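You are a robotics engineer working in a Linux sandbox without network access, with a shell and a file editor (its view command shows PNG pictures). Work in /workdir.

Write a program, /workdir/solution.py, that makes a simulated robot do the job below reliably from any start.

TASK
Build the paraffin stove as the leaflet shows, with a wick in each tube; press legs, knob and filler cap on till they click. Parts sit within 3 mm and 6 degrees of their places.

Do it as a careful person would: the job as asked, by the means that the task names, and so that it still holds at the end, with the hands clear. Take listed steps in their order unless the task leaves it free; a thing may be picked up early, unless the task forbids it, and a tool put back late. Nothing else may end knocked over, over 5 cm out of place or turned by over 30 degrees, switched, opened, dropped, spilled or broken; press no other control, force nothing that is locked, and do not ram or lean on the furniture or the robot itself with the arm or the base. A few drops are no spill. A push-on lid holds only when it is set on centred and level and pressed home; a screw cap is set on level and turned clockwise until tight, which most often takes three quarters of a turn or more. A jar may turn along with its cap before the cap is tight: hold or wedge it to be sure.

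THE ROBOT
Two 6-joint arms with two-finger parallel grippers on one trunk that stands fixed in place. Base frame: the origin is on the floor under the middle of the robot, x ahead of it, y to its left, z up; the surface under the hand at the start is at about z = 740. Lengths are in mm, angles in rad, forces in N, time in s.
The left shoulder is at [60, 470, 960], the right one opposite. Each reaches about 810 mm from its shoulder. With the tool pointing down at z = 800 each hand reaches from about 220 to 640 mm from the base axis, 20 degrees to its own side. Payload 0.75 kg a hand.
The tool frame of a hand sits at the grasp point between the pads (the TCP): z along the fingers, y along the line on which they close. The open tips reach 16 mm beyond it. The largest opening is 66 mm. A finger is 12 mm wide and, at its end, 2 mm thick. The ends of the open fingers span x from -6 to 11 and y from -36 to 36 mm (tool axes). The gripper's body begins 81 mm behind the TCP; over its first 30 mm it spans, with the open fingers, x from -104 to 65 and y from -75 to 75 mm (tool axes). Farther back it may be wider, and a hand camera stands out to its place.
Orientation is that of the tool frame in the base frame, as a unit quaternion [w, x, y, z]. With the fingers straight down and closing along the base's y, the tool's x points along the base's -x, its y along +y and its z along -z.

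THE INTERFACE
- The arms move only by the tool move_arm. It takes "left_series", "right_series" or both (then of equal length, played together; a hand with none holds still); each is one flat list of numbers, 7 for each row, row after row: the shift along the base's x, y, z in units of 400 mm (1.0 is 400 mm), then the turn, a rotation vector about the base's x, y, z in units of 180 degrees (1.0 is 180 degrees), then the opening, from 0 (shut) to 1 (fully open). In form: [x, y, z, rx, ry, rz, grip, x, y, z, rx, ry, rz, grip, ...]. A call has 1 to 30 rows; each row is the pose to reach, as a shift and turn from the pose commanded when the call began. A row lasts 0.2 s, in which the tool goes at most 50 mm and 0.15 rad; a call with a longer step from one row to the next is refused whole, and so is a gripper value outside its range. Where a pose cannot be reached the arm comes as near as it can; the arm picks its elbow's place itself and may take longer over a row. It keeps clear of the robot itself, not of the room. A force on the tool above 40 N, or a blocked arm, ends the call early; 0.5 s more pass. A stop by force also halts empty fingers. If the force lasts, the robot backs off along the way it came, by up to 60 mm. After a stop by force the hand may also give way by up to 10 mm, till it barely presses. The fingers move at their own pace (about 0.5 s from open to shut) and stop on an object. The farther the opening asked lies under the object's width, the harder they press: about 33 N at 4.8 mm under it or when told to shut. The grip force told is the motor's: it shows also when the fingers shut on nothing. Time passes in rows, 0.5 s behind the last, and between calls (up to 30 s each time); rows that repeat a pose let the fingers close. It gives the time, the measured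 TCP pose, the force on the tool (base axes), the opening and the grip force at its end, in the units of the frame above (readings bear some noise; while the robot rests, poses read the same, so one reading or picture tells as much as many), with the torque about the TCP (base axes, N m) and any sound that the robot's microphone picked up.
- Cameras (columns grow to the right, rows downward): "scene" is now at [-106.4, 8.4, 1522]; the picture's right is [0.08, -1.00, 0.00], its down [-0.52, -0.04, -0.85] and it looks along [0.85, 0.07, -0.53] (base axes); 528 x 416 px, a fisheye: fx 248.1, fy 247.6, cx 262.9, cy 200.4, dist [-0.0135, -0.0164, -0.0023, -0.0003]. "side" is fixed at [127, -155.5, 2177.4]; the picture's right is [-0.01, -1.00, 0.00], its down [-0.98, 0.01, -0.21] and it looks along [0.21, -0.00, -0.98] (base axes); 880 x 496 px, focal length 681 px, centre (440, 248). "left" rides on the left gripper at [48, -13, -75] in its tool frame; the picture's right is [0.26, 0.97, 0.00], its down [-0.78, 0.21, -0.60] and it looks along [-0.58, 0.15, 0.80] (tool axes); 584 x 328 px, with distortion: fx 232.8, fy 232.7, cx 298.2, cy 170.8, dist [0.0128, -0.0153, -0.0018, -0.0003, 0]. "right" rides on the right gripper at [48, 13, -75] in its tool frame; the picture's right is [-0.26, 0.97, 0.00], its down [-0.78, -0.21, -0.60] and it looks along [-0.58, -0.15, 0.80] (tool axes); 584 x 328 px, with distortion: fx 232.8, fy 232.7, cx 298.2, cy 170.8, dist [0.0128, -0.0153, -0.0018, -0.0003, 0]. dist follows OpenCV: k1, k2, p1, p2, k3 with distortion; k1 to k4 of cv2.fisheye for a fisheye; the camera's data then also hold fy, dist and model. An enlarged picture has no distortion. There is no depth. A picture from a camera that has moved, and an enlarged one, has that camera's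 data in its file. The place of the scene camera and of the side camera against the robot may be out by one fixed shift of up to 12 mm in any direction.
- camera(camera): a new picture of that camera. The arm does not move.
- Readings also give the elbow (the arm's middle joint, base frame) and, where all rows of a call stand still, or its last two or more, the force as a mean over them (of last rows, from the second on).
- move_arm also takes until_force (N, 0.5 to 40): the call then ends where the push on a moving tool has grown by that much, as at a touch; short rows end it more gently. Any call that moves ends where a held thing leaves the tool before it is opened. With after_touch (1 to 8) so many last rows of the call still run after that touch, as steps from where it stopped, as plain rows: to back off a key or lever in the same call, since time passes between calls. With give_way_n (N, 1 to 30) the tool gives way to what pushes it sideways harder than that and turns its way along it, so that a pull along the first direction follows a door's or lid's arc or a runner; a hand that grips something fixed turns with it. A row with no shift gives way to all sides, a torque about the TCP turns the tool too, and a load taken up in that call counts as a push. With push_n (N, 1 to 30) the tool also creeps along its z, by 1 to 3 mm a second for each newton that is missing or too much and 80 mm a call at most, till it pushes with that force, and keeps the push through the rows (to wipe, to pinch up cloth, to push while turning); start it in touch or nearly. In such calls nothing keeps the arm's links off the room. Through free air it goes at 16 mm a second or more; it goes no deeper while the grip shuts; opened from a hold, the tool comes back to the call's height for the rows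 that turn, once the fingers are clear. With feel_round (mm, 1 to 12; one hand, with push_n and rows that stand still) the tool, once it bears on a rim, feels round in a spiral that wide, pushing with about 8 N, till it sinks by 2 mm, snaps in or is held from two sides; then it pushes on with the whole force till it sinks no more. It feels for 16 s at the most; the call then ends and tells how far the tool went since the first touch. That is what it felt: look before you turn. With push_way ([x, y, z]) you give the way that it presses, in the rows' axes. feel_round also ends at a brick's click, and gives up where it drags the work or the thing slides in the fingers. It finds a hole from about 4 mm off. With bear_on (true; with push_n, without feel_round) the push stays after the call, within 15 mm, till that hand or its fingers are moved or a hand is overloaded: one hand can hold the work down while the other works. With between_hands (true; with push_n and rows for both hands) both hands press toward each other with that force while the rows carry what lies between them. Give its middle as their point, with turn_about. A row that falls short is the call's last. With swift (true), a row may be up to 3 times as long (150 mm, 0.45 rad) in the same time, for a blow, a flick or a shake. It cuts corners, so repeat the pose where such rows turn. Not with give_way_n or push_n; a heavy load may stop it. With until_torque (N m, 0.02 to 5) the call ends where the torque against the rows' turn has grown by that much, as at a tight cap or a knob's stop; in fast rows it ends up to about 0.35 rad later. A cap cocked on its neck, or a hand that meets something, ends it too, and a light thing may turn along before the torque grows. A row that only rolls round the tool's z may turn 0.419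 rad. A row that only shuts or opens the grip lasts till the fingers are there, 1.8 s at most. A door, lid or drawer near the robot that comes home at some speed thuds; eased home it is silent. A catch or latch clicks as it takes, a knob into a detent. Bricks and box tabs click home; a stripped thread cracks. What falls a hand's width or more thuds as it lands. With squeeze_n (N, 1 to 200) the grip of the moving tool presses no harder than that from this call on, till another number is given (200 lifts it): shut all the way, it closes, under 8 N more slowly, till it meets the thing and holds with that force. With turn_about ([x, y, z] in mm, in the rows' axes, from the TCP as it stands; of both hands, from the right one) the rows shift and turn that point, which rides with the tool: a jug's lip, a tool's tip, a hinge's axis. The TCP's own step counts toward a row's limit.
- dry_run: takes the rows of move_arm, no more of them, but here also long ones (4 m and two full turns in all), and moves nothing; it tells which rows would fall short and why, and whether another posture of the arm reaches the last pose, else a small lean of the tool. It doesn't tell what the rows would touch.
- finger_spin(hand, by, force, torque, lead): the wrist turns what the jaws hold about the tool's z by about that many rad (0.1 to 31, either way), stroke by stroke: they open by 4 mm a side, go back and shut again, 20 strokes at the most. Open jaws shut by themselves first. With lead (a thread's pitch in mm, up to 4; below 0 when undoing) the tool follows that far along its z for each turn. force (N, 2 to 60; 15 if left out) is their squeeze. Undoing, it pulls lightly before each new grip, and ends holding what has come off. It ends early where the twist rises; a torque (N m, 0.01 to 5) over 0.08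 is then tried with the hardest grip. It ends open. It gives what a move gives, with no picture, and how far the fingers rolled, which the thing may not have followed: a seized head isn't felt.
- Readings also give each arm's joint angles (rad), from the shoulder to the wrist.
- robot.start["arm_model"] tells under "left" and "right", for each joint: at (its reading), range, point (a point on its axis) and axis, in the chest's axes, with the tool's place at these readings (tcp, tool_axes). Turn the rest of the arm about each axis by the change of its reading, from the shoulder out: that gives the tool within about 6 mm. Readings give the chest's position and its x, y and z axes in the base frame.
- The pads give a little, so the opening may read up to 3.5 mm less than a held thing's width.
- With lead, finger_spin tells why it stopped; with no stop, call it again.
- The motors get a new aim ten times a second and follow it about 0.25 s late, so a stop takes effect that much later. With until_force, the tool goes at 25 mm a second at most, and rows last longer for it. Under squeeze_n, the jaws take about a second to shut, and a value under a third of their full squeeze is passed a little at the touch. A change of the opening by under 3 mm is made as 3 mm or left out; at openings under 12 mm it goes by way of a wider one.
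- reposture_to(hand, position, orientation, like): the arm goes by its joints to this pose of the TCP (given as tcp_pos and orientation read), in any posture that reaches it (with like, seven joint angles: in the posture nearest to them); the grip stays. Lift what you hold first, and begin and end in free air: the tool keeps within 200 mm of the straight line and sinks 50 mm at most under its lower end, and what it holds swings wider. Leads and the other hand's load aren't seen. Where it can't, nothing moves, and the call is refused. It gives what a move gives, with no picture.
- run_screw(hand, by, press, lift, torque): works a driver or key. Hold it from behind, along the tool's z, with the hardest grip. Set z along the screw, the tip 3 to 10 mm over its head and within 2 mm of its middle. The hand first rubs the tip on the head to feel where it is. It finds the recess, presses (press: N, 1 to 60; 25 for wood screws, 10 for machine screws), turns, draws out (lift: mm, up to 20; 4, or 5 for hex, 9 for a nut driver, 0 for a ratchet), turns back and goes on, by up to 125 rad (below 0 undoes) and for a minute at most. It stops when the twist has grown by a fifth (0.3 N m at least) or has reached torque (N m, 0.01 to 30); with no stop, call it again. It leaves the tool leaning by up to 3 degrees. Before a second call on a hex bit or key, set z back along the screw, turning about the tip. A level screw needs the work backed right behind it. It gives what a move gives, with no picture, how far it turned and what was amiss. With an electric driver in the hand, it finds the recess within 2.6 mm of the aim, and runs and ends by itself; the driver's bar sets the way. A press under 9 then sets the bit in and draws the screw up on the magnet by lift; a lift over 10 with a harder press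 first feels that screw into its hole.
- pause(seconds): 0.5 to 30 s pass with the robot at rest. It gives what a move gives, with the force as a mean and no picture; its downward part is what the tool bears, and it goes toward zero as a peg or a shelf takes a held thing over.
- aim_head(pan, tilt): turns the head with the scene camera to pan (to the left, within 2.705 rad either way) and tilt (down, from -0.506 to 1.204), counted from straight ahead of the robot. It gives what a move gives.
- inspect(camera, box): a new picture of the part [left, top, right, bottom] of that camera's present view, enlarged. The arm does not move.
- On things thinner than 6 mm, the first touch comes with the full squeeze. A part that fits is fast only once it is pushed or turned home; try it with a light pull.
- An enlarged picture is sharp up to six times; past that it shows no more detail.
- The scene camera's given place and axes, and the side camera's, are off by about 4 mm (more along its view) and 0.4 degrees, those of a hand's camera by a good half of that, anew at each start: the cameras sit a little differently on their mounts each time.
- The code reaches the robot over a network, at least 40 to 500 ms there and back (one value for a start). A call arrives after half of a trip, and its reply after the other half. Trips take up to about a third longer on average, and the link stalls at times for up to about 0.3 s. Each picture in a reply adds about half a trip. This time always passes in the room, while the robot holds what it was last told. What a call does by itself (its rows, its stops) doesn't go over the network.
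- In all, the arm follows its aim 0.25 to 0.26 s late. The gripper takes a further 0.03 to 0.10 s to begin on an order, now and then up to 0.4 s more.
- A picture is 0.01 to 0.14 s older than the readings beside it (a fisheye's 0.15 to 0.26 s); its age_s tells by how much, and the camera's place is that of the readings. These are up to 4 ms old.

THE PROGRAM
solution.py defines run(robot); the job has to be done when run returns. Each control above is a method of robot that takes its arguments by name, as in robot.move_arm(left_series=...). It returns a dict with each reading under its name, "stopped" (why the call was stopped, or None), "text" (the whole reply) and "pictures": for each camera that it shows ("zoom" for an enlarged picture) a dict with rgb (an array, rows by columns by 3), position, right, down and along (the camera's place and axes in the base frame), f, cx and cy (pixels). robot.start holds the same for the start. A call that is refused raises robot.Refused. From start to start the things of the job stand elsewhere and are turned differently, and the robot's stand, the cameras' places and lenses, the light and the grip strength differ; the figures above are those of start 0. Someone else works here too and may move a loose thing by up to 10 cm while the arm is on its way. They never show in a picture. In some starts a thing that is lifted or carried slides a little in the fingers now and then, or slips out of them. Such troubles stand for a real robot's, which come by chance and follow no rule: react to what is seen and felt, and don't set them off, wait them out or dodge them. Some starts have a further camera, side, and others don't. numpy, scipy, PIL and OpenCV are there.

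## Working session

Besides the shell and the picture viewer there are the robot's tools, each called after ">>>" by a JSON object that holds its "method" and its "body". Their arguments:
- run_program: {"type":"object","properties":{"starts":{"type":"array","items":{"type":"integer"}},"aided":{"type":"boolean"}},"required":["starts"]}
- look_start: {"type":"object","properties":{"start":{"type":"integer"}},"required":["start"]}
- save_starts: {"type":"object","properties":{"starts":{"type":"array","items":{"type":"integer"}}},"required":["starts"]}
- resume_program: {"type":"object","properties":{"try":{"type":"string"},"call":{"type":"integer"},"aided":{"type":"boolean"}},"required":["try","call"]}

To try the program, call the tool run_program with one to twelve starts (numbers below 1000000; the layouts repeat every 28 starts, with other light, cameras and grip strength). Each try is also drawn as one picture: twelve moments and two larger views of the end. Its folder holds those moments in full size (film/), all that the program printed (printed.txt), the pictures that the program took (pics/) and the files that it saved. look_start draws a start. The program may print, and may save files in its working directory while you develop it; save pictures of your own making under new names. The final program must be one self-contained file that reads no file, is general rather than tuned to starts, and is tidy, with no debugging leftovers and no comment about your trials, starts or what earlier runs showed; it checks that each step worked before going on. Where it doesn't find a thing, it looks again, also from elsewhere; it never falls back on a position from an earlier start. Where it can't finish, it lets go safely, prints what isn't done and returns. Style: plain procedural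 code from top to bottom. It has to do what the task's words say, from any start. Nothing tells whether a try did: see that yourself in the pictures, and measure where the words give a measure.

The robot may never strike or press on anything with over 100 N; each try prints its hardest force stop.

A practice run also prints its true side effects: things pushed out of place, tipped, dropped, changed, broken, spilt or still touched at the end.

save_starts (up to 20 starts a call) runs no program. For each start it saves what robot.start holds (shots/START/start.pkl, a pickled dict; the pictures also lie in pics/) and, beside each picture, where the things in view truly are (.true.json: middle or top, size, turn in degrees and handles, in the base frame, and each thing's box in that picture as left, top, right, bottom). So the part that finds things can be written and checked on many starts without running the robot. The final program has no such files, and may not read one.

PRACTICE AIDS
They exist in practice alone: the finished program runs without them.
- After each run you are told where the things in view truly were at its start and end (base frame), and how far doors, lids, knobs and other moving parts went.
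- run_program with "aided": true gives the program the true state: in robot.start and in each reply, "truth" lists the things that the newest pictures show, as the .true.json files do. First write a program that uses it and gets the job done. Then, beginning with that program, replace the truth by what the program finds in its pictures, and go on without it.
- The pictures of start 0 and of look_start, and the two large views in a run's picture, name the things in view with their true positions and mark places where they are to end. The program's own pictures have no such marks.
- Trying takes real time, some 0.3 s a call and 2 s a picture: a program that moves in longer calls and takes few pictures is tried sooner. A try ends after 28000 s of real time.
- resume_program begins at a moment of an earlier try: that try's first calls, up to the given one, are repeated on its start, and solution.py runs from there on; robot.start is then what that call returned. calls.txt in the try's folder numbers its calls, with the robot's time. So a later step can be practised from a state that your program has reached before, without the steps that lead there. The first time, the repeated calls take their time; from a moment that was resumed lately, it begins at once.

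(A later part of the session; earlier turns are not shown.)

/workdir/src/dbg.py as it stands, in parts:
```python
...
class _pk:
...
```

```bash
cd /workdir; cat src/d_motion.py src/f_find.py
```

```text
# ---------------------------------------------------------------- moving

def settle_reading(arm, q, T, turn_noise, joint_noise=20.):
    """Joint angles that agree best with the angles q and the tool pose T (noise in mrad)."""
    weight = np.array([10.] * 3 + [1000 / turn_noise] * 3)
    A = np.vstack([jacobian(arm, q) * weight[:, None], np.eye(6) * 1000 / joint_noise])
    best = q
    for _ in range(2):
        miss = np.r_[gap(T, links(arm, best)[2]) * weight, (q - best) * 1000 / joint_noise]
        best = best + np.linalg.lstsq(A, miss, rcond=None)[0]
    return best


def read_pose(reply, side):
    T = shift(reply[side + '_tcp_pos'])
    T[:3, :3] = Rotation.from_quat(np.roll(reply[side + '_orientation'], -1)).as_matrix()
    return T


def take(reply):
    """Notes what a reply tells about the arms."""
    for arm in WORLD.arms:
        q = np.array(reply[arm.side + '_joint angles'])[JOINTS] * arm.signs
        arm.q = settle_reading(arm, q, read_pose(reply, arm.side), 1.1, 0.6)
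        arm.width = float(reply[arm.side + '_grip_width'])
    WORLD.clicks += 'click' in reply.get('text', '')
    return reply


def make_arm(side, start):
    hand = 1 if side == 'left' else -1
    told = start['arm_model'][side]
    tool = shift(start[side + '_tcp_pos'])
    tool[:3, :3] = Rotation.from_matrix(np.transpose(told['tool_axes'])).as_matrix()
    mount = inv(tool) @ picture_pose(start['pictures'][side])
    arm = Record(side=side, signs=np.array([-hand, 1, 1, -hand, 1, -hand]), base=np.eye(4), offset=np.zeros(6),
                 shoulder=np.array(told['point'][1]) + np.round(start['chest position']), given_mount=mount,
                 mount=mount, width=66., grip=1., load=None, bearing=False, calibrated=False,
                 rest=np.array([-0.1 * hand, -0.5, 1.9, 0, 1.2, 0]))
    arm.q = np.array(told['at'])[JOINTS] * arm.signs
    arm.aim = arm.q
    arm.drag = np.array([[0, 0, 3.5, 0], [-2, -21, 4, 16], [-2, -5, 5, 5], [0, 0, 5, 1], [0, -2, 5, 0], [0, 0, 6, 0]], float)
    arm.drag_cover = np.array([np.diag(np.square(s)) for s in
                               ([2, 0, 2, 0], [3, 9, 3, 5], [3, 4, 3, 3], [2, 3, 4, 2], [2, 3, 2, 2], [2, 0, 4, 0])], float)
    return arm


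def other(arm):
    return WORLD.arms[arm is WORLD.arms[0]]


def drag_terms(arm, q, way):
    """A joint rests off its aim by a sag and, along the way it came, by friction; both grow with its load."""
    _, fore, tool = links(arm, q + 1e-4 * np.eye(7, 6, -1))
    height = 0.8 * fore[:, 2, 3] + 0.9 * carry(tool, -HAND * UP)[:, 2] + 0.6 * carry(tool, -120 * UP)[:, 2]
    load = (height[0] - height[1:]) * 1e4 / [1, 900, 450, 48, 48, 1]
    return np.stack([np.ones(6), load, way, way * np.abs(load)], 1)


def strain_for(arm, q, point, force):
    """How far the aims must lead for the point (tool frame) to push with this force."""
    return jacobian(arm, q, point)[:3].T @ force / 1000 / STIFFNESS


def aim_for(arm, q, way=np.zeros(6)):
    aim = q + (drag_terms(arm, q, way) * arm.drag).sum(1) / 1000
    if arm.load and arm.bearing:
        aim += strain_for(arm, q, carry(arm.load.hold, arm.load.shape.middle), arm.load.shape.craft.weight * UP)
    return aim


def learn_drag(arm, before, goal, way):
    """Corrects sag and friction by where the joints came to rest."""
    terms, miss = drag_terms(arm, goal, way), (goal - arm.q) * 1000
    wander = 0.05 + min(3, 6 * np.abs(goal - before).max())
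    for j in np.nonzero(np.abs(way) > 0.99)[0]:
        cover = arm.drag_cover[j] + np.diag([wander, 0, wander, 0])
        gain = cover @ terms[j] / (terms[j] @ cover @ terms[j] + (1, 2, 2, 40, 12, 40)[j])
        arm.drag[j] += gain * np.clip(miss[j], -12, 12)
        arm.drag[j, 2:] = np.maximum(arm.drag[j, 2:], 0)
        arm.drag_cover[j] = cover - np.outer(gain, terms[j] @ cover)


def reposture(arm, aim):
    T = links(arm, aim)[2]
    like = np.insert(aim * arm.signs, 2, 0.)
    reply = take(WORLD.robot.reposture_to(hand=arm.side, position=T[:3, 3].tolist(), like=like.tolist(),
                                          orientation=np.roll(Rotation.from_matrix(T[:3, :3]).as_quat(), 1).tolist()))
    arm.aim = None if reply['stopped'] else aim
    return reply


def play(arm, aims, **options):
    """Sends joint aims as rows. After a stop the last commanded pose is unknown and is first set anew."""
    if arm.aim is None:
        reposture(arm, aim_for(arm, arm.q))
    if arm.aim is None:
        raise Trouble(f'the {arm.side} arm is held fast')
    start = links(arm, arm.aim)[2]
    way = gap(links(arm, aims[0])[2], start)
    aims = list(np.linspace(arm.aim, aims[0], int(max(norm(way[:3]) / 35, norm(way[3:]) / 0.11)) + 2)[1:-1]) + list(aims)
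    rows = [np.r_[gap(T, start) / ([400] * 3 + [np.pi] * 3), arm.grip] for T in links(arm, np.array(aims))[2]]
    reply = take(WORLD.robot.move_arm(**{arm.side + '_series': np.ravel(rows).tolist()}, **options))
    arm.aim = None if reply['stopped'] or 'out of reach' in reply['text'] else aims[-1]
    check_load(arm)
    return reply


def check_load(arm):
    if arm.load and arm.width < arm.load.shape.craft.width - 5.5:
        thing, arm.load = arm.load, None
        thing.pose, thing.arm = None, None
        raise Trouble(f'the {thing.name} slipped out of the fingers')


def straight(A, B, steps):
    way = gap(B, A)
    return np.array([twist(way * (i + 1) / steps, A[:3, 3]) @ A for i in range(steps)])


def glide(arm, goal, pace=18., free=True):
    """Moves the tool straight to the goal, so many mm a row, and makes up for the joints' friction."""
    before, here = arm.q, tool_pose(arm)
    way = gap(goal, here)
    steps = int(np.clip(max(norm(way[:3]) / pace, norm(way[3:]) / 0.07) + 1, 1, 25))
    path = solve(arm, straight(here, goal, steps))
    moves = np.diff(np.vstack([before, path]), axis=0)
    if np.abs(moves).max() > 0.3 or not reachable(path, -0.08).all():
        raise Trouble(f'the {arm.side} arm cannot follow the way')
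    ways = np.clip(moves * steps / 0.0007, -1, 1)
    aims = [aim_for(arm, q, w) for q, w in zip(path, ways)]
    reply = play(arm, aims + [aims[-1], aim_for(arm, path[-1])])
    if free and not reply['stopped']:
        learn_drag(arm, before, path[-1], ways[-1])
    return reply


def go(arm, goal, within=0.6, point=PAD):
    """Moves straight through free air till the point, given in the tool frame, is where it should be."""
    for _ in range(6):
        miss = gap(goal, tool_pose(arm), point)
        if norm(miss[:3]) < within and norm(miss[3:]) < 0.012 * within:
            break
        if glide(arm, goal)['stopped']:
            break
    return norm(gap(goal, tool_pose(arm), point)[:3])


def set_grip(arm, width):
    """Opens the fingers to so many mm; 0 shuts them hard."""
    arm.grip = float(np.clip(width / 66, 0, 1))
    play(arm, [aim_for(arm, arm.q)] * 5)
    return arm.width


def clearance(arm, q, solids, load=None, width=None, alone=False):
    """The least distance of the arm and its load from the room, its own base and the other arm."""
    centres, radii = arm_balls(arm, q, width, load)
    keep = np.arange(len(radii)) != len(FINGERS) + len(GRIPPER) + 17
    centres, radii = centres[..., keep, :], radii[keep]
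    least = (distance(centres, solids) - radii).min(-1)
    hand = slice(len(FINGERS) + len(GRIPPER) + 2)
    least = np.minimum(least, (norm(centres[..., hand, :2] - arm.shoulder[:2]) - radii[hand]).min(-1) - 70)
    least = np.minimum(least, np.minimum(720 - np.abs(centres[..., 1]).max(-1), centres[..., hand, 0].min(-1) - 60))
    return least if alone else np.minimum(least, apart(arm, centres, radii) - 20)


def apart(arm, centres, radii, their_q=None):
    theirs, their_radii = arm_balls(other(arm), other(arm).q if their_q is None else their_q)
    squares = (centres ** 2).sum(-1)[..., None] + (theirs ** 2).sum(-1) - 2 * centres @ theirs.T
    return (np.sqrt(np.maximum(squares, 0)) - their_radii - radii[:, None]).min((-1, -2))


def load_of(arm):
    return carry(arm.load.hold, arm.load.shape.beads) if arm.load else None


def route(arm, goal):
    """Postures that lead to the goal well clear of everything: straight there, or with the arm raised."""
    solids, load = room(arm.load), load_of(arm)
    wanted = 35 if arm.calibrated else 70
    ends = np.array([arm.q, goal])
    spare = clearance(arm, ends, solids, load) - 3
    lever = np.array([600, 650, 450, 150, 250, 100])

    def lowest(path):
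        centres, radii = arm_balls(arm, path, load=load)
        return (centres[..., 2] - radii)[:, radii < 40].min(-1)

    def clear(a, b):
        path = np.linspace(a, b, int(norm((b - a) * lever) / 25) + 3)
        growth = 0.15 * norm((path[:, None] - ends) * lever)
        return ((lowest(path) > np.minimum(WORLD.board.pose[2, 3] + 115, (lowest(ends) - 3 + growth).min(1))).all()
                and (clearance(arm, path, solids, load) > np.minimum(wanted, (spare + growth).min(1))).all())

    if clear(*ends):
        return [goal]
    for attempt in range(150):
        lift = RNG.uniform(0.05, min(0.2 + 0.05 * attempt, 0.9), (2, 1)) * [0, -1, 0, 0, 0, 0]
        a, b = np.clip(ends + lift + RNG.normal(0, min(0.01 * attempt, 0.45), (2, 6)), LOWEST, HIGHEST)
        if clear(ends[0], a) and clear(b, goal) and clear(a, b):
            return [a, b, goal]
    return None


def travel(arm, goal):
    """Takes the arm to a posture by its joints; the other arm makes way if need be."""
    corners = route(arm, goal)
    if corners is None and not other(arm).load and norm(other(arm).q - other(arm).rest) > 0.3:
        park(other(arm), insist=False)
        corners = route(arm, goal)
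    if corners is None:
        raise Trouble(f'the {arm.side} arm finds no clear way')
    for corner in corners:
        hops = int(np.abs((corner - arm.q) * [1, 1, 1, .6, .8, .4]).max() / 0.9) + 1
        for q in np.linspace(arm.q, corner, hops + 1)[1:]:
            hop(arm, q)


def hop(arm, q, splits=2):
    try:
        reply = reposture(arm, aim_for(arm, q, 0.8 * np.clip((q - arm.q) / 0.02, -1, 1)))
    except WORLD.robot.Refused:
        if not splits:
            raise Trouble(f'the {arm.side} arm refuses its way')
        hop(arm, (arm.q + q) / 2, splits - 1)
        return hop(arm, q, splits - 1)
    check_load(arm)
    if np.abs(arm.q - q).max() > 0.12:
        raise Trouble(f"the {arm.side} arm was held up: {reply['stopped']}")


def steady(arm):
    """Takes the strain off the joints, so that they stop creeping."""
    play(arm, [aim_for(arm, arm.q)] * 2)


def park(arm, insist=True):
    if norm(arm.q - arm.rest) > 0.15 and (insist or route(arm, arm.rest)):
        travel(arm, arm.rest)


def heading(azimuth, tilt, roll=0.):
    """Axes whose z leans from straight down towards the azimuth."""
    return spin(2, azimuth) @ spin(1, np.pi - np.asarray(tilt)) @ spin(2, roll)


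def lookouts(arm, target, reach, tilts, azimuths=(-np.pi, np.pi), count=1500, spare=35):
    """Free postures in which the hand's camera looks at the target from the given distances and directions."""
    turn = heading(RNG.uniform(*azimuths, count), RNG.uniform(*tilts, count), RNG.uniform(-np.pi, np.pi, count))
    cameras = shift(target) @ turn @ shift(0, 0, -RNG.uniform(*reach, count)) @ spin(0, -0.25)
    q = np.vstack([solve(arm, cameras @ inv(arm.mount), bend) for bend in (1, -1)])
    q = q[reachable(q, 0.05) & (np.abs(q[:, 3]) < 2.0)][:400]
    return q[clearance(arm, q, room(arm.load), load_of(arm)) > spare] if len(q) else q


# ---------------------------------------------------------------- finding things

UPRIGHT = [np.eye(4)]


def add_thing(name, shape, pose=None):
    WORLD.things.append(Record(name=name, shape=shape, pose=pose, arm=None, hold=None, seat=None, failures=[]))
    return WORLD.things[-1]


def stances(shape):
    """The ways in which a part can rest on a level surface: upright, on its head and on its side."""
    over = shift(0, 0, shape.height) @ spin(0, np.pi)
    side = shift(-shape.height / 2, 0, shape.radius) @ spin(1, np.pi / 2)
    lying = [spin(2, a) @ side for a in np.arange(0, np.pi, np.clip(4 / shape.height, 0.1, 0.4))]
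    return UPRIGHT + [over] + (lying if shape.height > 0.8 * shape.radius else [])


def sweep(shape, stance, pic, area, others, most):
    """Likely places of the model in the area (x0, x1, y0, y1), standing as in the given pose."""
    cell = max(0.1 * (camera_pose(pic)[2, 3] - stance[2, 3]), 35)
    found = []
    for x in np.arange(area[0] + cell / 2, area[1] + cell / 2, cell):
        for y in np.arange(area[2] + cell / 2, area[3] + cell / 2, cell):
            T = shift(x, y, 0) @ stance
            if not in_frame(pic, pixels(pic, carry(T, shape.middle)), -20):
                continue
            s = sightings(shape, T, pic, others)
            if len(s.uv) < 10:
                continue
            blur, stride = (3 if shape.radius * s.scale > 20 else 1.5), len(s.uv) // 90 + 1
            steps = np.arange(-cell / 2, cell / 2, blur / s.scale)
            moves = np.dstack(np.meshgrid(steps, steps)).reshape(-1, 2)
            uv = s.uv[::stride] + np.tensordot(moves, s.J[::stride, :, :2], (-1, -1))
            merit = edge_score(pic, uv, s.normals[::stride], blur).mean(-1) * len(s.uv) / (len(s.uv) + 15)
            if shape.colour:
                inside = pixels(pic, carry(T, core(shape))) + (moves @ s.J[:, :, :2].mean(0).T)[:, None]
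                merit += 2 * tint(shape, pic, inside).mean(-1)
            found += [(merit[i], shift(*moves[i], 0) @ T, pic) for i in np.argsort(-merit)[:20]]
    return distinct(found, max(8, 0.3 * shape.radius), most)


def distinct(found, spacing, most):
    best = []
    for entry in sorted(found, key=lambda f: -f[0]):
        if len(best) < most and all(norm(entry[1][:2, 3] - b[1][:2, 3]) > spacing for b in best):
            best.append(entry)
    return best


def judge(shape, seen):
    """A fit's worth by its edges and its colour."""
    inside = carry(seen.pose, core(shape))
    colour = np.mean([np.sort(tint(shape, s.pic, pixels(s.pic, inside)))[3:].mean() for s in seen.seen])
    return seen.score * seen.count / (seen.count + 8) + min(3 * colour, colour)


def vacant(points, *without):
    """Which points lie in front of the leaflet and outside the big round things."""
    free = distance(points, pack([(TABLE, WORLD.table.pose)])) > 0
    for t in WORLD.things:
        if t.pose is not None and not t.arm and t.shape in (TANK, INNER, OUTER, SHIELD) and t not in without:
            p = carry(inv(t.pose), points)
            free &= (norm(p[..., :2]) > min(t.shape.radius, 105)) | (p[..., 2] > t.shape.height)
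    return free


def search(thing, tiles, ways, level=0., tilt=6., yaw=0.1):
    """The best fit of the thing, resting in one of the given ways, within the tiles (picture, area)."""
    shape, others = thing.shape, screens(thing)
    floor = WORLD.board.pose.copy()
    floor[:3, 3] = 0, 0, floor[2, 3] + level
    found = [entry for pic, area in tiles for way in ways for entry in sweep(shape, floor @ way, pic, area, others, 4)]
    best = Record(worth=-1)
    for _, T, pic in distinct([f for f in found if vacant(carry(f[1], shape.middle), thing)], 12, 4):
        seen = fit(shape, T, slack([5, 5, 4], [tilt, tilt, yaw]), [pic], others)
        seen.worth = judge(shape, seen)
        best = max(best, seen, key=lambda s: s.worth)
    return best


def work_area(x0=-270, x1=240, y0=-510, y1=420):
    x, y = WORLD.board.pose[:2, 3]
    return x + x0, x + x1, y + y0, y + y1


def overview():
    """Enlarged pictures from the scene camera that together cover the work area."""
    tiles = []
    for x0, x1 in (-270, -50), (-50, 240):
        for y0, y1 in (-510, -200), (-200, 110), (110, 420):
            area = work_area(x0, x1, y0, y1)
            corners = [[x, y, WORLD.board.pose[2, 3] + z] for x in area[:2] for y in area[2:] for z in (0, 60)]
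            tiles.append((zoom(None, corners, 30), area))
    return tiles


def find_tank(level):
    """The tank, by the scene camera."""
    pic = zoom(None, [[x, y, level] for x in (330, 680) for y in (-330, 330)], 10)
    best = []
    for _, T, _ in sweep(TANK, shift(0, 0, level), pic, (380, 680, -320, 320), pack([(CART, np.eye(4))]), 3):
        close = zoom(None, carry(T, TANK.middle), 140)
        for turn in np.arange(-30, 31, 15) * DEG:
            best.append(fit(TANK, T @ spin(2, turn), slack([6, 6, 3], [0.3, 0.3, 5]), [close], pack([(CART, np.eye(4))])))
        seen = max(best, key=lambda s: s.score)
        if seen.score > 0.45:
            return swing(seen.pose[:3, 2], UP, carry(seen.pose, TANK.middle)) @ seen.pose
    raise Trouble('the tank was not found')


def survey(tiles):
    """Notes where the racks and all parts are, as far as the scene camera can see them."""
    WORLD.board.pose = fit(BOARD, WORLD.board.pose, slack([8, 8, 0.1], [0.01, 0.01, 1]), [pic for pic, _ in tiles],
                           screens()).pose
    for name, rack, holes, shape in (('wick', WICK_RACK, WICK_HOLES, WICK), ('leg', LEG_RACK, LEG_HOLES, LEG)):
        holder = add_thing(name + ' rack', rack)
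        seen = search(holder, tiles, UPRIGHT, tilt=0.1, yaw=2.)
        holder.pose = seen.pose if seen.worth > 0.3 else None
        for x, y in holes:
            add_thing(name, shape, None if holder.pose is None else holder.pose @ shift(x, y, 0))
    stand = add_thing('pot stand', STAND)
    seen = search(stand, tiles, [spin(2, a * DEG) for a in range(-60, 60, 15)], 12., 0.5, 5.)
    if seen.worth > 0.3:
        stand.pose = seen.pose
        add_thing('battens', BATTENS, seen.pose)
    for name, shape in (('wind shield', SHIELD), ('outer sleeve', OUTER), ('inner sleeve', INNER),
                        ('flame spreader', SPREADER), ('filler cap', CAP), ('knob', KNOB)):
        thing = add_thing(name, shape)
        seen = search(thing, tiles, stances(shape) if shape is KNOB else UPRIGHT, -3., 12., 12.)
        thing.pose = seen.pose if seen.worth > 0.35 else None


def visible(points, pic, camera, others):
    ahead = carry(inv(camera), points)[:, 2] > 40
    return ahead & in_frame(pic, pixels(pic, points, camera), 15) & ~blocked(points, camera[:3, 3], others)


def scout(thing, ways):
    """Searches with the hands' cameras, first where the scene camera cannot see."""
    x0, x1, y0, y1 = work_area(x1=200)
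    spots = np.array([(x, y, WORLD.board.pose[2, 3] + 8) for x in np.arange(x0 + 30, x1, 18) for y in np.arange(y0, y1, 18)])
    others = screens(thing)
    spots = spots[vacant(spots, thing) & (distance(spots, others) > 6)]
    weights = np.where(blocked(spots, camera_pose(WORLD.scene)[:3, 3], others), 1, 0.03)
    weights *= np.where(spots[:, 0] < WORLD.tank.pose[0, 3] + 70, 1, 0.1)
    for _ in range(8):
        options = []
        for target in RNG.choice(spots, 10, p=weights / weights.sum()):
            for arm in [a for a in WORLD.arms if not a.load]:
                for q in lookouts(arm, target, (230, 340), (0, 40 * DEG), count=150, spare=60)[:3]:
                    camera = tool_pose(arm, q) @ arm.mount
                    shown = visible(spots, arm.whole, camera, others) & (norm(spots - target) < 170)
                    options.append((weights[shown].sum(), arm, q, shown))
        if not options:
            continue
        _, arm, q, shown = max(options, key=lambda o: o[0])
        travel(arm, q)
        low, high = spots[shown].min(0), spots[shown].max(0)
        seen = search(thing, [(zoom(arm, spots[shown], 20), (low[0] - 9, high[0] + 9, low[1] - 9, high[1] + 9))], ways,
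                      -3., 12., 12.)
        if seen.worth > 0.4:
            return seen.pose
        weights[shown] *= 0.02
    raise Trouble(f'the {thing.name} was not found')


def begin(robot):
    """Raises both arms out of the view and finds the tank."""
    WORLD.robot = robot
    WORLD.arms = [make_arm(side, robot.start) for side in ('left', 'right')]
    for arm in WORLD.arms:
        arm.whole = develop(robot.start['pictures'][arm.side], arm)
        find_mount(arm, arm.whole)
    for arm in WORLD.arms:
        hop(arm, np.r_[arm.q[0], arm.rest[1:3], arm.q[3:]])
        hop(arm, arm.rest)
    take(robot.aim_head(pan=0., tilt=0.9))
    WORLD.scene = snap(None)
    pose = find_tank(752.)
    WORLD.tank, WORLD.board = add_thing('tank', TANK, pose), add_thing('board', BOARD, pose)
    WORLD.table = add_thing('table', TABLE, pose)
    WORLD.tank_guess, WORLD.errors = pose, np.zeros(40)
```

```bash
cd /workdir; cat src/g_plan.py src/h_work.py
```

```text
# ---------------------------------------------------------------- planning grips

def craft(shape, width, opening, spots, tilts, lift, entry, hovers, weight, short=0., aside=0., press=False, symmetry=24):
    """How a part is handled. Spots (azimuth, radius, height) are where the pads may hold it and tilts how far the
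    tool may lean there, the best first. It is lifted by lift, engages entry mm over its seat, is watched at the
    hovers, may be let go when it is still short of the seat, and comes in from aside where the burner is in the way."""
    poses = np.array([spin(2, a * DEG) @ shift(0, r, h) @ heading(0, t * DEG, roll) @ shift(-PAD)
                      for a, r, h in spots for t in tilts for roll in (0, np.pi)])
    merit = np.array([-abs(abs(t) - abs(tilts[0])) / 20 for _ in spots for t in tilts for _ in range(2)])
    balls = np.vstack([FINGERS + np.outer(np.sign(FINGERS[:, 1]), [0, opening / 2, 0, 0]), GRIPPER])
    free = (distance(carry(poses, balls[:, :3]), pack([(shape, np.eye(4))])) - balls[:, 3]).min(-1) > 2
    shape.craft = Record(grips=poses[free], merit=merit[free], width=width, opening=opening, lift=lift, entry=entry,
                         hovers=hovers, weight=weight, short=short, aside=aside, press=press,
                         turns=spin(2, np.arange(symmetry) * 2 * np.pi / symmetry))


LEANS = (0, 15, -15, 28, -28, 40, -40, 50, -50, 60, -60)
craft(KNOB, 19, 34, [(0, 0, 14)], (45, 0, 15, 30, 55, 65, 75, 85, 95), 50, 14, [24], 0.1, press=True)
craft(CAP, 29, 44, [(0, 0, 11)], (20, 0, 10, 30, 40, 50, 60, 70), 50, 13, [22], 0.3, aside=35, press=True)
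craft(WICK, 8, 22, [(0, 0, 73)], (60, 20, 30, 40, 50, 70, 80), 60, 68, [78], 0.05, short=12)
craft(INNER, 56, 66, [(0, 0, 66)], (50, 20, 30, 40, 60, 70, 80), 50, 9, [28], 0.6)
craft(OUTER, 2, 16, [(0, 48.6, 79)], LEANS, 50, 6, [100, 20], 1.1)
craft(SHIELD, 2, 16, [(0, 69.2, 81)], LEANS, 50, 6, [105, 20], 1.6)
craft(SPREADER, 14, 30, [(0, 0, 21)], (30, 0, 15, 40, 50, 60, 70), 50, 8, [18], 0.8)
craft(LEG, 10, 24, [(0, 0, 164), (0, 0, 157), (0, 0, 140)], (60, 30, 40, 50, 70, 80, 90), 70, 28, [38], 1., press=True)
craft(STAND, 44, 62, [(a, 78, 3) for a in range(0, 120, 8)], LEANS, 50, 11, [20], 4., symmetry=3)


def pick_stroke(grasp, craft):
    """Tool poses from the last look to the lifted part."""
    return np.stack([grasp @ shift(0, 0, -70), grasp @ shift(0, 0, -25), grasp, shift(craft.lift / 2 * UP) @ grasp,
                     shift(craft.lift * UP) @ grasp], -3)


def place_stroke(seat, grips, craft):
    """Tool poses from above the seat to where the empty hand is clear again."""
    seated = seat @ craft.turns @ grips[:, None]
    start = craft.hovers[0] * UP + (craft.aside * unit((seat - WORLD.tank.pose)[:3, 3]) if craft.aside else 25 * UP)
    low = shift(craft.short * UP) @ seated
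    return np.stack([shift(start) @ seated, shift((craft.short + min(craft.hovers[0] - craft.short, 50)) * UP) @ seated,
                     low, low @ shift(0, 0, -20), low @ shift(0, 0, -55)], -3)


def rate(arm, strokes, solids, opening, needs):
    """Joint angles for the strokes, with either bend of the wrist, and how roomy and easy each is."""
    q = np.stack([solve(arm, strokes, bend) for bend in (1, -1)], -3)
    merit = np.full(q.shape[:-2], -np.inf)
    able = reachable(q, 0.04).all(-1) & (np.abs(np.diff(q, axis=-2)).max((-1, -2)) < 0.9)
    good = q[able]
    if len(good):
        spare = clearance(arm, good[:, 2], solids, width=opening, alone=True) - needs[2]
        for i in 0, 4, 1, 3:
            if (spare > 0).any():
                spare[spare > 0] = np.minimum(spare[spare > 0], clearance(
                    arm, good[spare > 0, i], solids, width=opening, alone=True) - needs[i])
        strain = (np.maximum(stretch(good) - 560, 0) / 8 + 10 * np.maximum(0.55 - np.abs(good[..., 4]), 0)
                  + 2 * np.maximum(np.abs(good[..., 3]) - 1.3, 0)).max(-1)
        merit[able] = np.where(spare > 0, 3 * np.log(0.1 + np.clip(spare, 0, 8) / 8) - strain, -np.inf)
    return q.reshape(len(strokes), -1, 5, 6), merit.reshape(len(strokes), -1)


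def rate_picks(arm, thing, grips):
    craft = thing.shape.craft
    strokes = pick_stroke(thing.pose @ craft.turns @ grips[:, None], craft)
    return rate(arm, strokes, room(thing), craft.opening, (14, 4, 0.5, 3, 12))


def rate_places(arm, thing, seat, grips):
    craft = thing.shape.craft
    strokes = place_stroke(seat, grips, craft)
    return rate(arm, strokes, room(thing), min(craft.opening, craft.width + 10), (12, 3, 1, 3, 12))


def plan_transfer(thing, seat):
    """The best hand, grip and postures for taking the thing to the seat, or None."""
    craft, best = thing.shape.craft, None
    for arm in WORLD.arms:
        picks, pick_merit = rate_picks(arm, thing, craft.grips)
        usable = np.nonzero(pick_merit.max(1) > -np.inf)[0]
        if not len(usable):
            continue
        places, place_merit = rate_places(arm, thing, seat, craft.grips[usable])
        swirl = norm(picks[usable, :, None, 4, 3:] - places[:, None, :, 0, 3:])
        merit = pick_merit[usable, :, None] + place_merit[:, None] + craft.merit[usable, None, None] - 0.8 * swirl
        merit += (arm is WORLD.worker) - 4 * thing.failures.count(arm) + RNG.normal(0, 0.7 * len(thing.failures), merit.shape)
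        g, i, j = np.unravel_index(merit.argmax(), merit.shape)
        if merit[g, i, j] > (best.merit if best else -np.inf):
            best = Record(merit=merit[g, i, j], arm=arm, grip=craft.grips[usable[g]], pick=picks[usable[g], i],
                          place=places[g, j])
    return best


# ---------------------------------------------------------------- picking up

def refit(thing, pics):
    """Corrects the place of a thing that stands or lies about; tells whether the pictures show it."""
    shape, others = thing.shape, screens(thing)
    racked = shape in (WICK, LEG) and thing.pose[2, 2] > 0.9
    guesses = [thing.pose] + ([thing.pose @ shift(0, 0, shape.height) @ spin(0, np.pi)] if shape is KNOB else [])
    if shape is STAND:
        doubt = slack([4, 4, 1.5], [0.7, 0.7, 2])
    elif racked:
        doubt = slack([3.5, 3.5, 1], 0.01) + slack(0.01, [1.5, 1.5, 0.01], thing.pose[:3, 3])
    else:
        doubt = slack([4, 4, 3], 0.01) + slack(0.01, np.array([1, 1, 0]) * (14 if shape.radius < 20 else 5) + 0.01,
                                               axes=thing.pose[:3, :3])
    seen = max((fit(shape, guess, doubt, pics, others) for guess in guesses), key=lambda s: s.score)
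    if seen.score < 0.42 or seen.count < 20:
        return False
    thing.pose = seen.pose
    return True


def examine(thing):
    """Looks closely at a thing from two sides."""
    target, others = carry(thing.pose, thing.shape.middle), screens(thing)
    marks = carry(thing.pose, thing.shape.beads)
    reach = 125 + 1.5 * max(thing.shape.radius, thing.shape.height / 2)
    pics, views = [], []
    for _ in range(2):
        options = []
        for arm in WORLD.arms:
            for q in lookouts(arm, target, (reach, reach + 110), (0, 50 * DEG), count=600)[:40]:
                eye = (tool_pose(arm, q) @ arm.mount)[:3, 3]
                merit = (-3 * blocked(marks, eye, others).mean() - norm(eye - target) / 300 - 0.08 * norm(q - arm.q)
                         + sum(2 * min(norm(unit(eye - target) - view), 0.6) for view in views))
                options.append((merit, arm, q, unit(eye - target)))
        if not options:
            break
        _, arm, q, view = max(options, key=lambda o: o[0])
        travel(arm, q)
        steady(arm)
        views.append(view)
        pics.append(zoom(arm, marks, 14))
        if not refit(thing, pics):
            thing.pose = None
            raise Trouble(f'the {thing.name} is no longer where it was')


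def pick_up(thing, plan):
    """Closes in on the thing, looking twice, and lifts it. Tells False if it lies so differently as to need a new plan."""
    arm, craft, planned = plan.arm, thing.shape.craft, thing.pose
    grasp = inv(planned) @ tool_pose(arm, plan.pick[2])
    set_grip(arm, craft.opening)
    travel(arm, plan.pick[0])
    steady(arm)
    pics = []
    for back in (25, 0):
        marks = carry(thing.pose, thing.shape.beads)
        pics.append(zoom(arm, marks[norm(marks - carry(thing.pose, grasp[:3, 3])) < 150], 12))
        pics[-1].doubt = 0.25
        if not refit(thing, pics):
            glide(arm, tool_pose(arm, plan.pick[0]))
            thing.pose = None
            raise Trouble(f'the {thing.name} is no longer where it was')
        change = gap(thing.pose, planned, grasp[:3, 3])
        tight = clearance(arm, solve(arm, thing.pose @ grasp), room(thing), alone=True) < -1.5
        if norm(change[:3]) > 10 or norm(change[3:]) > 12 * DEG or tight:
            glide(arm, tool_pose(arm, plan.pick[0]))
            return False
        go(arm, thing.pose @ grasp @ shift(0, 0, -back), 1.3)
    miss = gap(thing.pose @ grasp, tool_pose(arm), PAD)
    if norm(miss[:3]) > 4 or abs(set_grip(arm, 0) - craft.width + 1.5) > 4:
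        set_grip(arm, craft.opening)
        glide(arm, tool_pose(arm, plan.pick[0]), free=False)
        raise Trouble(f'the fingers missed the {thing.name}')
    thing.hold, thing.arm, arm.load, arm.bearing, WORLD.worker = inv(grasp), arm, thing, True, arm
    glide(arm, shift(craft.lift * UP) @ tool_pose(arm), 12, free=False)
    return True


# ---------------------------------------------------------------- watching a part go in

def seat_marks(thing, seat):
    """The foot of the held part, and the mouth that it has to enter."""
    foot = thing.shape.beads[thing.shape.beads[:, 2] < 1] * [1.05, 1.05, 1]
    return np.vstack([carry(pose_of(thing), foot + 2 * UP), carry(seat, foot + (thing.shape.craft.entry + 1) * UP)])


def shown_share(marks, eye, others, balls):
    return 1 - (blocked(marks, eye, others) | shaded(marks, eye, *balls)).mean()


def watch_from(arm, thing, seat, postures, eyes):
    """Sets the free arm's camera where it sees the part's foot well, across the views so far, and out of the way."""
    marks, others = seat_marks(thing, seat), screens(thing)
    target, carrier = marks.mean(0), other(arm)
    reach = 150 + 0.9 * thing.shape.radius
    options = np.vstack([arm.q, lookouts(arm, target, (reach, reach + 130), (40 * DEG, 85 * DEG), count=2500, spare=40)[:150]])
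    balls = arm_balls(arm, options)
    options = options[np.min([apart(arm, *balls, q) for q in postures], 0) > 45]
    hand, merits = arm_balls(carrier, carrier.q), []
    for q in options:
        camera = tool_pose(arm, q) @ arm.mount
        eye = camera[:3, 3]
        view = unit(target - eye)
        across = min([abs(np.cross(unit(target - e) * [1, 1, 0], view)[2]) for e in eyes] + [0.75])
        merits.append(3 * shown_share(marks, eye, others, hand) + 3 * across - abs(norm(target - eye) - reach) / 250
                      - abs(view[2] + 0.45) - 9 * (carry(inv(camera) @ shift(eye), view) @ [0, -0.25, 0.97] < 0.975)
                      - 0.1 * norm(q - arm.q) + 0.35 * np.array_equal(q, arm.q))
    if not merits or max(merits) < 0:
        return False
    best = options[np.argmax(merits)]
    if not np.array_equal(best, arm.q):
        set_grip(arm, 66) if arm.grip < 1 else None
        travel(arm, best)
        steady(arm)
    return True


def register(pic, base, *without):
    """Corrects a picture's place by the base in it, so that what it shows is measured against the base."""
    pic.doubt = 0.
    seen = fit(base.shape, base.pose, slack(1.2 if pic.arm else 2.5, 0.35), [pic], screens(base, *without))
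    if seen.score < 0.4:
        seen = fit(base.shape, base.pose, slack(5, 1.2), [pic], screens(base, *without))
    if seen.score < 0.4 or seen.count < 30:
        return False
    pic.fix, pic.doubt = base.pose @ inv(seen.pose), 0.15
    return True


def seat_picture(arm, thing, base, seat):
    beads = thing.shape.beads
    marks = np.vstack([seat_marks(thing, seat), carry(pose_of(thing), beads[beads[:, 2] < 95])])
    pic = zoom(arm, marks, max(42 - thing.shape.radius, 18))
    return [pic] if register(pic, base) else []


def measure(thing, base, seat, postures):
    """Finds how the held part hangs in the fingers and against the base, by views from two sides."""
    arm, shape = thing.arm, thing.shape
    marks, others, pics = seat_marks(thing, seat), screens(thing), []
    if shown_share(marks, camera_pose(WORLD.scene)[:3, 3], others, arm_balls(arm, arm.q)) > 0.55:
        pics += seat_picture(None, thing, base, seat)
    for look in range(4):
        if watch_from(other(arm), thing, seat, postures, [camera_pose(p)[:3, 3] for p in pics]):
            pics += seat_picture(other(arm), thing, base, seat)
        if len(pics) < 2:
            continue
        tool = tool_pose(arm)
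        for wide in (1, 3):
            doubt = slack(1, 0.3) + slack(wide * np.array([1.5, 0.5, 1.5]), wide * np.array([2, 3, 2]), carry(tool, PAD), tool[:3, :3])
            seen = fit(shape, pose_of(thing), doubt, pics, others)
            if seen.score > 0.5:
                break
        if seen.score > 0.42 and seen.count > 25:
            foot = np.c_[np.eye(3), np.cross(carry(seen.pose, np.zeros(3)) - carry(seen.pose, shape.middle), np.eye(3))]
            if np.linalg.eigvalsh((foot @ seen.cover @ foot.T)[:2, :2]).max() < 0.8 ** 2:
                thing.hold = inv(tool) @ seen.pose
                return
    raise Trouble(f'the {thing.name} cannot be seen in the fingers')


def aligned(thing, seat):
    """The tool's pose that has the held part in its seat, with the least turn from where it is now."""
    pose = pose_of(thing)
    if thing.shape is STAND:
        goal = min(seat @ thing.shape.craft.turns, key=lambda T: norm(gap(T, pose)[3:]))
    else:
        goal = swing(pose[:3, 2], seat[:3, 2], np.zeros(3)) @ pose
        goal[:3, 3] = seat[:3, 3]
    return goal @ inv(thing.hold)


def height_over(thing, seat):
    return carry(inv(seat), pose_of(thing)[:3, 3])[2]


def align(thing, base, seat, hover, postures):
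    """Holds the part straight over its seat, as the cameras confirm."""
    arm = thing.arm
    for _ in range(4):
        go(arm, shift(hover * UP) @ aligned(thing, seat), 1.5, thing.hold[:3, 3])
        measure(thing, base, seat, postures)
        miss = gap(shift(hover * UP) @ aligned(thing, seat), tool_pose(arm), thing.hold[:3, 3])
        if norm(miss[:2]) < 4 and norm(miss[3:]) < 2.5 * DEG:
            return
    raise Trouble(f'the {thing.name} does not come over its seat')


def lower(thing, seat, height, pace=6.):
    """Lowers the part along its seat's axis; tells how far above that height it stays."""
    glide(thing.arm, shift(height * UP) @ aligned(thing, seat), pace, free=False)
    return height_over(thing, seat) - height


def enter(thing, seat):
    """Lets the part's foot into the mouth of its seat; if it sits on the rim, it is rubbed about a little."""
    arm, craft = thing.arm, thing.shape.craft
    foot = thing.hold[:3, 3]
    go(arm, shift((craft.entry + 4) * UP) @ aligned(thing, seat), 0.9, foot)
    deep = shift((craft.entry - 8) * UP) @ aligned(thing, seat)
    glide(arm, deep, 3, free=False)
    for radius in (1.5, 3):
        if height_over(thing, seat) < craft.entry - 3.5:
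            break
        for turn in np.arange(0, 6.2, np.pi / 2):
            glide(arm, shift(polar(radius, turn + radius)) @ deep, 5, free=False)
            if height_over(thing, seat) < craft.entry - 3.5:
                break
    return height_over(thing, seat) < craft.entry - 3.5


def press(thing, seat):
    """Pushes the part straight down, ever harder, till it clicks."""
    arm, clicks = thing.arm, WORLD.clicks
    for force in (6, 12, 17, 22, 26, 30):
        q = solve(arm, shift(max(height_over(thing, seat) - 3, 0) * UP) @ aligned(thing, seat))
        way = np.sign(jacobian(arm, q, thing.hold[:3, 3])[2] * -1) * [0, 1, 1, 0, 1, 0]
        aim = aim_for(arm, q, 0.6 * way) + strain_for(arm, q, thing.hold[:3, 3], -force * UP)
        reply = play(arm, [aim] * 4)
        if WORLD.clicks > clicks or reply['stopped']:
            break
    steady(arm)
    return WORLD.clicks > clicks


def let_go(thing):
    """Opens the fingers and draws the hand back."""
    arm, craft = thing.arm, thing.shape.craft
    thing.pose, thing.arm, arm.load = pose_of(thing), None, None
    set_grip(arm, min(craft.opening, craft.width + 10))
    glide(arm, tool_pose(arm) @ shift(0, 0, -55), 8, free=False)


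def put_in(thing, base, seat, plan):
    """Carries the held part to its seat and fits it there."""
    arm, craft = thing.arm, thing.shape.craft
    travel(arm, plan.place[0])
    for attempt in range(3):
        for hover in craft.hovers[attempt > 0 and -1:]:
            align(thing, base, seat, hover, plan.place)
        if enter(thing, seat):
            break
    else:
        raise Trouble(f'the {thing.name} does not go in')
    arm.bearing = False
    lower(thing, seat, craft.short - 2)
    if craft.press and not press(thing, seat):
        print(f'the {thing.name} did not click')
    let_go(thing)


def inspect_seat(thing, base, seat):
    """How far the part that was let go is off its seat, in mm and degrees."""
    thing.pose = aligned_free(thing, seat)
    pics = seat_picture(None, thing, base, seat) + seat_picture(other(WORLD.worker), thing, base, seat)
    seen = fit(thing.shape, thing.pose, slack([1.5, 1.5, 5], [2, 2, 0.5]), pics, screens(thing)) if pics else None
    return seen


def aligned_free(thing, seat):
    return min(seat @ thing.shape.craft.turns, key=lambda T: norm(gap(T, thing.pose)[3:]))
```

```bash
cd /workdir; cat src/dbg.py dev/common.py dev/e4.py dev/e6.py pv.py; ls runs/015_start11 runs/015_start11/*/
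```

```text
import pickle as _pickle, types as _types, time as _time, sys as _sys, traceback as _tb, os as _os
np.set_printoptions(precision=2, suppress=True, linewidth=200)
class _P(_pickle.Pickler):
    def reducer_override(self, o):
        return (_types.SimpleNamespace, (), dict(vars(o))) if type(o) is Record else NotImplemented
class _U(_pickle.Unpickler):
    def find_class(self, m, n): return Record if n == 'SimpleNamespace' else super().find_class(m, n)
class _pk:
    dump = staticmethod(lambda o, f: (_P(f).dump(o), f.close()))
    load = staticmethod(lambda f: _U(f).load())
DBG = Record(n=0, log=[], calls=0, t0=_time.time(), fits=[], truth={})
def say(*a):
    print(f'[{DBG.calls}]', *[round(float(v), 2) if isinstance(v, (float, np.floating)) else v for v in a])
def overlay(pic, items, s=1):
    im = (255 * (pic.rgb[:, :, ::-1] / 255.) ** 0.7).astype(np.uint8)
    im = cv2.resize(im, None, fx=s, fy=s, interpolation=cv2.INTER_CUBIC)
    for uv, col in items:
        for u in uv:
            if np.abs(u).max() < 5000: cv2.circle(im, tuple(np.round(((u + .5) * s - .5) * 16).astype(int)), 9, col, -1, cv2.LINE_AA, 4)
    return im[::-1, ::-1].copy() if pic.arm else im
def shape_name(shape): return [k for k, v in globals().items() if v is shape][0]
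class Spy:
    def __init__(self, robot): self.r = robot; self.start = robot.start; self.Refused = robot.Refused
    def __getattr__(self, name):
        def f(**kw):
            r = getattr(self.r, name)(**kw); DBG.calls += 1
            for t in r.get('truth') or []: DBG.truth[(t['name'], round(t['centre'][0] / 20), round(t['centre'][1] / 20))] = t
            DBG.log.append((name, kw, {k: v for k, v in r.items() if k not in ('pictures', 'truth')})); DBG.last = r
            if r.get('stopped'): say('STOPPED', name, r['stopped'][:110])
            for l in r.get('text', '').split('\n'):
                if any(w in l for w in ('sound', 'click', 'thud', 'heard')): say('SOUND', l[:150])
            return r
        return f
def slim(o):
    d = {k: v for k, v in vars(o).items() if k not in ('fields', 'arm', 'stance', 'rgb')}
    d['arm'] = o.arm.side if o.arm else None; d['stance'] = [(q, w) for _, q, w in o.stance]; d['camera'] = camera_pose(o)
    return d
_develop = develop
def develop(p, arm):
    pic = _develop(p, arm); pic.id = DBG.calls
    return pic
def keep(pic, name):
    _pk.dump(dict(slim(pic), rgb=pic.rgb), open(name + '.pic', 'wb'))
def save_state(name):
    robot = WORLD.robot; WORLD.robot = None
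    for p in [WORLD.scene] + [a.whole for a in WORLD.arms]: p.fields = {}
    shapes = [t.shape for t in WORLD.things]
    for t in WORLD.things: t.shape = shape_name(t.shape) if any(v is t.shape for v in globals().values()) else t.shape
    _pk.dump(WORLD, open(f'{name}.state', 'wb')); WORLD.robot = robot
    for t, s in zip(WORLD.things, shapes): t.shape = s
    say('state', name)
def load_state(path, robot=None):
    vars(WORLD).update(vars(_pk.load(open(path, 'rb')))); WORLD.robot = robot
    for t in WORLD.things:
        if isinstance(t.shape, str): t.shape = globals()[t.shape]
def load_pic(path):
    d = _pk.load(open(path, 'rb')); d['arm'] = {a.side: a for a in WORLD.arms}.get(d['arm']); d['fields'] = {}
    d['stance'] = [(a, q, w) for a, (q, w) in zip(WORLD.arms, d['stance'])]
    return Record(**d)
_fit = fit
def fit(shape, guess, slacks, pics, others):
    r = _fit(shape, guess, slacks, pics, others)
    if DBG.__dict__.get('quiet'): return r
    nm = shape_name(shape); DBG.n += 1
    d = gap(r.pose, guess, shape.middle)
    say(f'  fit{DBG.n}', nm, [p.id for p in pics], f'sc {r.score:.2f} n {r.count}', d[:3], d[3:] / DEG)
    if WORLD.robot:
        for p in pics:
            if not _os.path.exists(f'p{p.id}.pic'): keep(p, f'p{p.id}')
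        DBG.fits.append(dict(n=DBG.n, shape=nm, guess=guess, slacks=slacks, pics=[p.id for p in pics], others=others, pose=r.pose, score=r.score,
                             uv=[s.uv + s.A @ r.x if r.count else s.uv for s in r.seen]))
    return r
def guarded(job, robot):
    try: job(Spy(robot))
    except Exception: print(_tb.format_exc()[-1500:])
    _pk.dump((DBG.log, DBG.fits, DBG.truth), open('log.pkl', 'wb'))
    say('real time', _time.time() - DBG.t0)
def named(n): return [t for t in WORLD.things if t.name == n]
def resume(path, robot):
    load_state(path, robot); take(robot.start)
    vars(WORLD).setdefault('clicks', 0); vars(WORLD).setdefault('worker', None)
    for t in WORLD.things: vars(t).setdefault('failures', [])
    for p in [WORLD.scene] + [a.whole for a in WORLD.arms]: vars(p).setdefault('fix', np.eye(4))
    for a in WORLD.arms: vars(a).setdefault('bearing', False)
def traced(name, show):
    f = globals()[name]
    def g(*a, **k):
        r = f(*a, **k); say(name, *show(r, *a, **k)); return r
    globals()[name] = g
def _rel(t, seat):
    R = inv(seat) @ pose_of(t); return R[:3, 3], R[:2, 2] / DEG
def _F(arm): return DBG.last.get(arm.side + '_wrist_force')
traced('measure', lambda r, t, b, seat, p: _rel(t, seat))
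traced('enter', lambda r, t, seat: (r, *_rel(t, seat), _F(t.arm)))
traced('lower', lambda r, t, seat, *a: (*_rel(t, seat), _F(t.arm)))
traced('press', lambda r, t, seat: (r, *_rel(t, seat)))
traced('pick_up', lambda r, t, p: (r, t.name, p.arm.side, 'width', p.arm.width, _F(p.arm)))
traced('plan_transfer', lambda p, t, *a: (t.name, None) if p is None else (t.name, f'{p.arm.side} {p.merit:.1f} t{np.arccos(-p.grip[2,2])/DEG:.0f}{"u" if p.grip[2,0]>0 else "d"}', carry(p.grip, PAD)))
def named(n): return [t for t in WORLD.things if t.name == n]
def job(robot):
    DBG.quiet = True
    begin(robot); survey(overview())
    for t in WORLD.things[3:]:
        if t.name not in ('wick', 'leg'): say(t.name, None if t.pose is None else carry(t.pose, t.shape.middle))
    DBG.quiet = False
    for arm in WORLD.arms:
        calibrate(arm); park(arm)
        say(arm.side, 'off', arm.offset / DEG, 'base', gap(arm.base, np.eye(4), arm.shoulder) * [1, 1, 1, 57, 57, 57], 'mount', gap(arm.mount, arm.mount_guess)[:3])
    say('misfit', adjust(), WORLD.tank.pose[:3, 3])
    save_state('cal')
    DBG.quiet = True
    for t in WORLD.things:
        if t.pose is None: t.pose = scout(t, stances(t.shape)); say('scouted', t.name, t.pose[:3, 3], t.pose[:3, 2])
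    save_state('found')
    for name in ('knob', 'filler cap', 'flame spreader', 'inner sleeve', 'outer sleeve', 'pot stand', 'leg rack'):
        t = named(name)[0]; target = carry(t.pose, t.shape.middle)
        arm = WORLD.arms[int(target[1] < 0)]; park(other(arm)); taken = []
        for k in range(4):
            r = 110 + 1.3 * t.shape.radius
            qs = lookouts(arm, target, (r, r + 70), (5 * DEG, 80 * DEG), count=4000, spare=25)
            eyes = (tool_pose(arm, qs) @ arm.mount)[:, :3, 3]
            ok = np.array([not blocked(target[None], e, screens(t))[0] for e in eyes]); qs, eyes = qs[ok], eyes[ok]
            d = unit(eyes - target)
            i = np.argmax(np.min([norm(d - e) for e in taken], 0)) if taken else np.argmin(d[:, 2])
            taken.append(d[i]); travel(arm, qs[i]); steady(arm)
            keep(zoom(arm, carry(t.pose, t.shape.beads), 12), name.replace(' ', '_') + str(k))
def run(robot): guarded(job, robot)
def do(t, base, local):
    seat = base.pose @ local
    for k in range(3):
        plan = plan_transfer(t, seat)
        if pick_up(t, plan): break
    put_in(t, base, seat, plan)
    s = inspect_seat(t, base, seat)
    say('SEATED', t.name, s.score, (inv(base.pose) @ s.pose)[:3, 3], s.pose[:2, 2] / DEG); t.pose = s.pose
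    save_state(f's{DBG.calls}')
def job(robot):
    resume('/workdir/runs/013_start11/found.state', robot)
    tank = WORLD.tank
    do(named('filler cap')[0], tank, shift(*NECK, 59))
    ws = sorted(named('wick'), key=lambda t: norm(t.pose[:3, 3] - WORLD.arms[0].shoulder))
    do(ws[0], tank, shift(*TUBES[7], 60))
    examine(named('knob')[0])
    do(named('knob')[0], tank, shift(*PIN, 88))
def run(robot): guarded(job, robot)
import sys,pickle,numpy as np,cv2
# pv.py ncols scale file...
nc=int(sys.argv[1]); sc=float(sys.argv[2]); ims=[]
for n in sys.argv[3:]:
    d=pickle.load(open(n,'rb')); im=d['rgb'][:,:,::-1]
    im=im[::-1,::-1] if d['arm'] else im
    im=cv2.resize((255*(im/255.)**0.7).astype(np.uint8),None,fx=sc,fy=sc,interpolation=cv2.INTER_AREA)
    cv2.putText(im,n.split('/')[-2][-7:]+' '+n.split('/')[-1][:-4],(5,15),0,0.5,(0,255,255),1); ims.append(im)
H=max(i.shape[0] for i in ims); W=max(i.shape[1] for i in ims)
ims=[cv2.copyMakeBorder(i,0,H-i.shape[0],0,W-i.shape[1],0) for i in ims]
while len(ims)%nc: ims.append(ims[0]*0)
cv2.imwrite('pics/a.png',np.vstack([np.hstack(ims[i:i+nc]) for i in range(0,len(ims),nc)])); print(H,W)
runs/015_start11:
calls.txt
film
film.png
log.pkl
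p11.pic
p6.pic
pics
printed.txt
solution.py

runs/015_start11/film/:
00_0s.png
01_30s.png
02_41s.png
03_59s.png
04_72s.png
05_90s.png
06_102s.png
07_124s.png
08_138s.png
09_164s.png
10_187s.png
11_220s.png

runs/015_start11/pics/:
149_zoom.json
149_zoom.png
156_zoom.json
156_zoom.png
161_zoom.json
161_zoom.png
```

```bash
cd /workdir; cat > t11.py <<'E'
import sys; from lib import *; import lib
log,fits,truth=lib._pk.load(open(sys.argv[1]+'/log.pkl','rb'))
side=sys.argv[2]; a=int(sys.argv[3]); b=int(sys.argv[4])
for i,(n,kw,r) in enumerate(log):
    if a<=i+1<=b:
        s=kw.get(side+'_series'); 
        print(i+1,n,r.get('time_s'),'rows',len(s)//7 if s else '', 'grip',round(s[-1],2) if s else '', r.get(side+'_tcp_pos'),r.get(side+'_grip_width'),r.get(side+'_grip_force'),r.get(side+'_wrist_force'),r.get('stopped'))
if len(sys.argv)>5: print(log[int(sys.argv[5])-1][2]['text'])
E
python3 t11.py runs/015_start11 right 1 19 17; python3 pv.py 2 1 runs/015_start11/p6.pic runs/015_start11/p11.pic
```

```text
1 move_arm 195.6 rows 5 grip 0.67 [460.3, -196.0, 970.4] 44.1 0.1 [3.0, 2.2, 1.0] None
2 reposture_to 196.8 rows  grip  [454.3, -198.8, 1042.4] 44.1 0.1 [9.7, 5.1, 2.3] None
3 reposture_to 198.2 rows  grip  [307.6, -43.7, 859.7] 44.1 0.0 [2.2, 3.7, 4.0] None
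4 reposture_to 199.3 rows  grip  [302.4, -48.9, 829.8] 44.1 0.0 [-6.6, -6.8, 1.7] None
5 move_arm 200.5 rows 2 grip 0.67 [302.6, -48.8, 829.3] 44.1 0.1 [4.1, 4.5, 0.2] None
6 inspect None rows  grip  None None None None None
7 move_arm 202.7 rows 5 grip 0.67 [289.1, -35.2, 789.9] 44.1 0.0 [-0.5, 1.1, -0.6] None
8 move_arm 204.0 rows 3 grip 0.67 [289.7, -37.3, 789.4] 44.1 0.1 [6.4, 9.1, -1.8] None
9 move_arm 205.4 rows 3 grip 0.67 [290.1, -36.5, 792.2] 44.1 0.0 [4.6, 5.9, -1.1] None
10 move_arm 206.8 rows 3 grip 0.67 [289.5, -36.9, 791.6] 44.1 0.0 [0.5, -1.5, -1.4] None
11 inspect None rows  grip  None None None None None
12 move_arm 208.8 rows 4 grip 0.67 [284.4, -28.3, 771.8] 44.1 0.2 [-1.9, -2.4, 2.5] None
13 move_arm 210.2 rows 3 grip 0.67 [284.8, -27.6, 771.7] 44.1 0.1 [-4.5, -2.7, 3.8] None
14 move_arm 211.5 rows 3 grip 0.67 [284.9, -28.1, 771.4] 44.1 0.0 [-1.9, -1.1, 3.8] None
15 move_arm 212.9 rows 3 grip 0.67 [284.6, -28.2, 771.4] 44.1 0.1 [-0.3, 0.8, 4.1] None
16 move_arm 214.3 rows 3 grip 0.67 [284.5, -27.7, 771.3] 44.1 0.2 [1.1, 4.3, 6.9] None
17 move_arm 215.8 rows 3 grip 0.67 [284.5, -27.9, 770.9] 44.1 0.1 [-1.4, 0.0, 6.2] None
18 move_arm 217.6 rows 5 grip 0.67 [284.6, -27.9, 770.5] 44.1 0.1 [0.9, 0.9, 1.7] None
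19 move_arm 219.6 rows 6 grip 0.67 [303.4, -51.1, 827.8] 44.1 0.1 [0.4, -0.8, 0.4] None
time_s: 215.8
left_tcp_pos: [364.4, 136.3, 995.3]
left_orientation: [-0.186, 0.132, 0.972, -0.051]
left_wrist_force: [-3.8, 2.9, -0.5]
left_ft_torque: [-0.04, -0.06, -0.01]
left_grip_width: 66.1
left_grip_force: 0.1
left_joint angles: [0.707, 0.513, 0.0, 1.1, 0.293, 1.787, 0.463]
left_elbow: [211.0, 340.9, 1192.1]
right_tcp_pos: [284.5, -27.9, 770.9]
right_orientation: [-0.149, 0.373, 0.913, 0.071]
right_wrist_force: [-1.4, 0.0, 6.2]
right_ft_torque: [0.28, -1.04, -0.14]
right_grip_width: 44.1
right_grip_force: 0.1
right_joint angles: [0.972, 0.719, 0.0, 1.525, 0.431, 0.866, 1.47]
right_elbow: [197.1, -269.9, 1147.0]
right joints allow a turn about the tool's z of: [1.571, -4.538]
chest position: [-0.3, 0.1, 960.0]
chest axes: [[1.0, 0.0, 0.0002], [0.0, 1.0, 0.0], [-0.0002, 0.0, 1.0]]
head pan, tilt: [0.0, 0.901]
327 584
```

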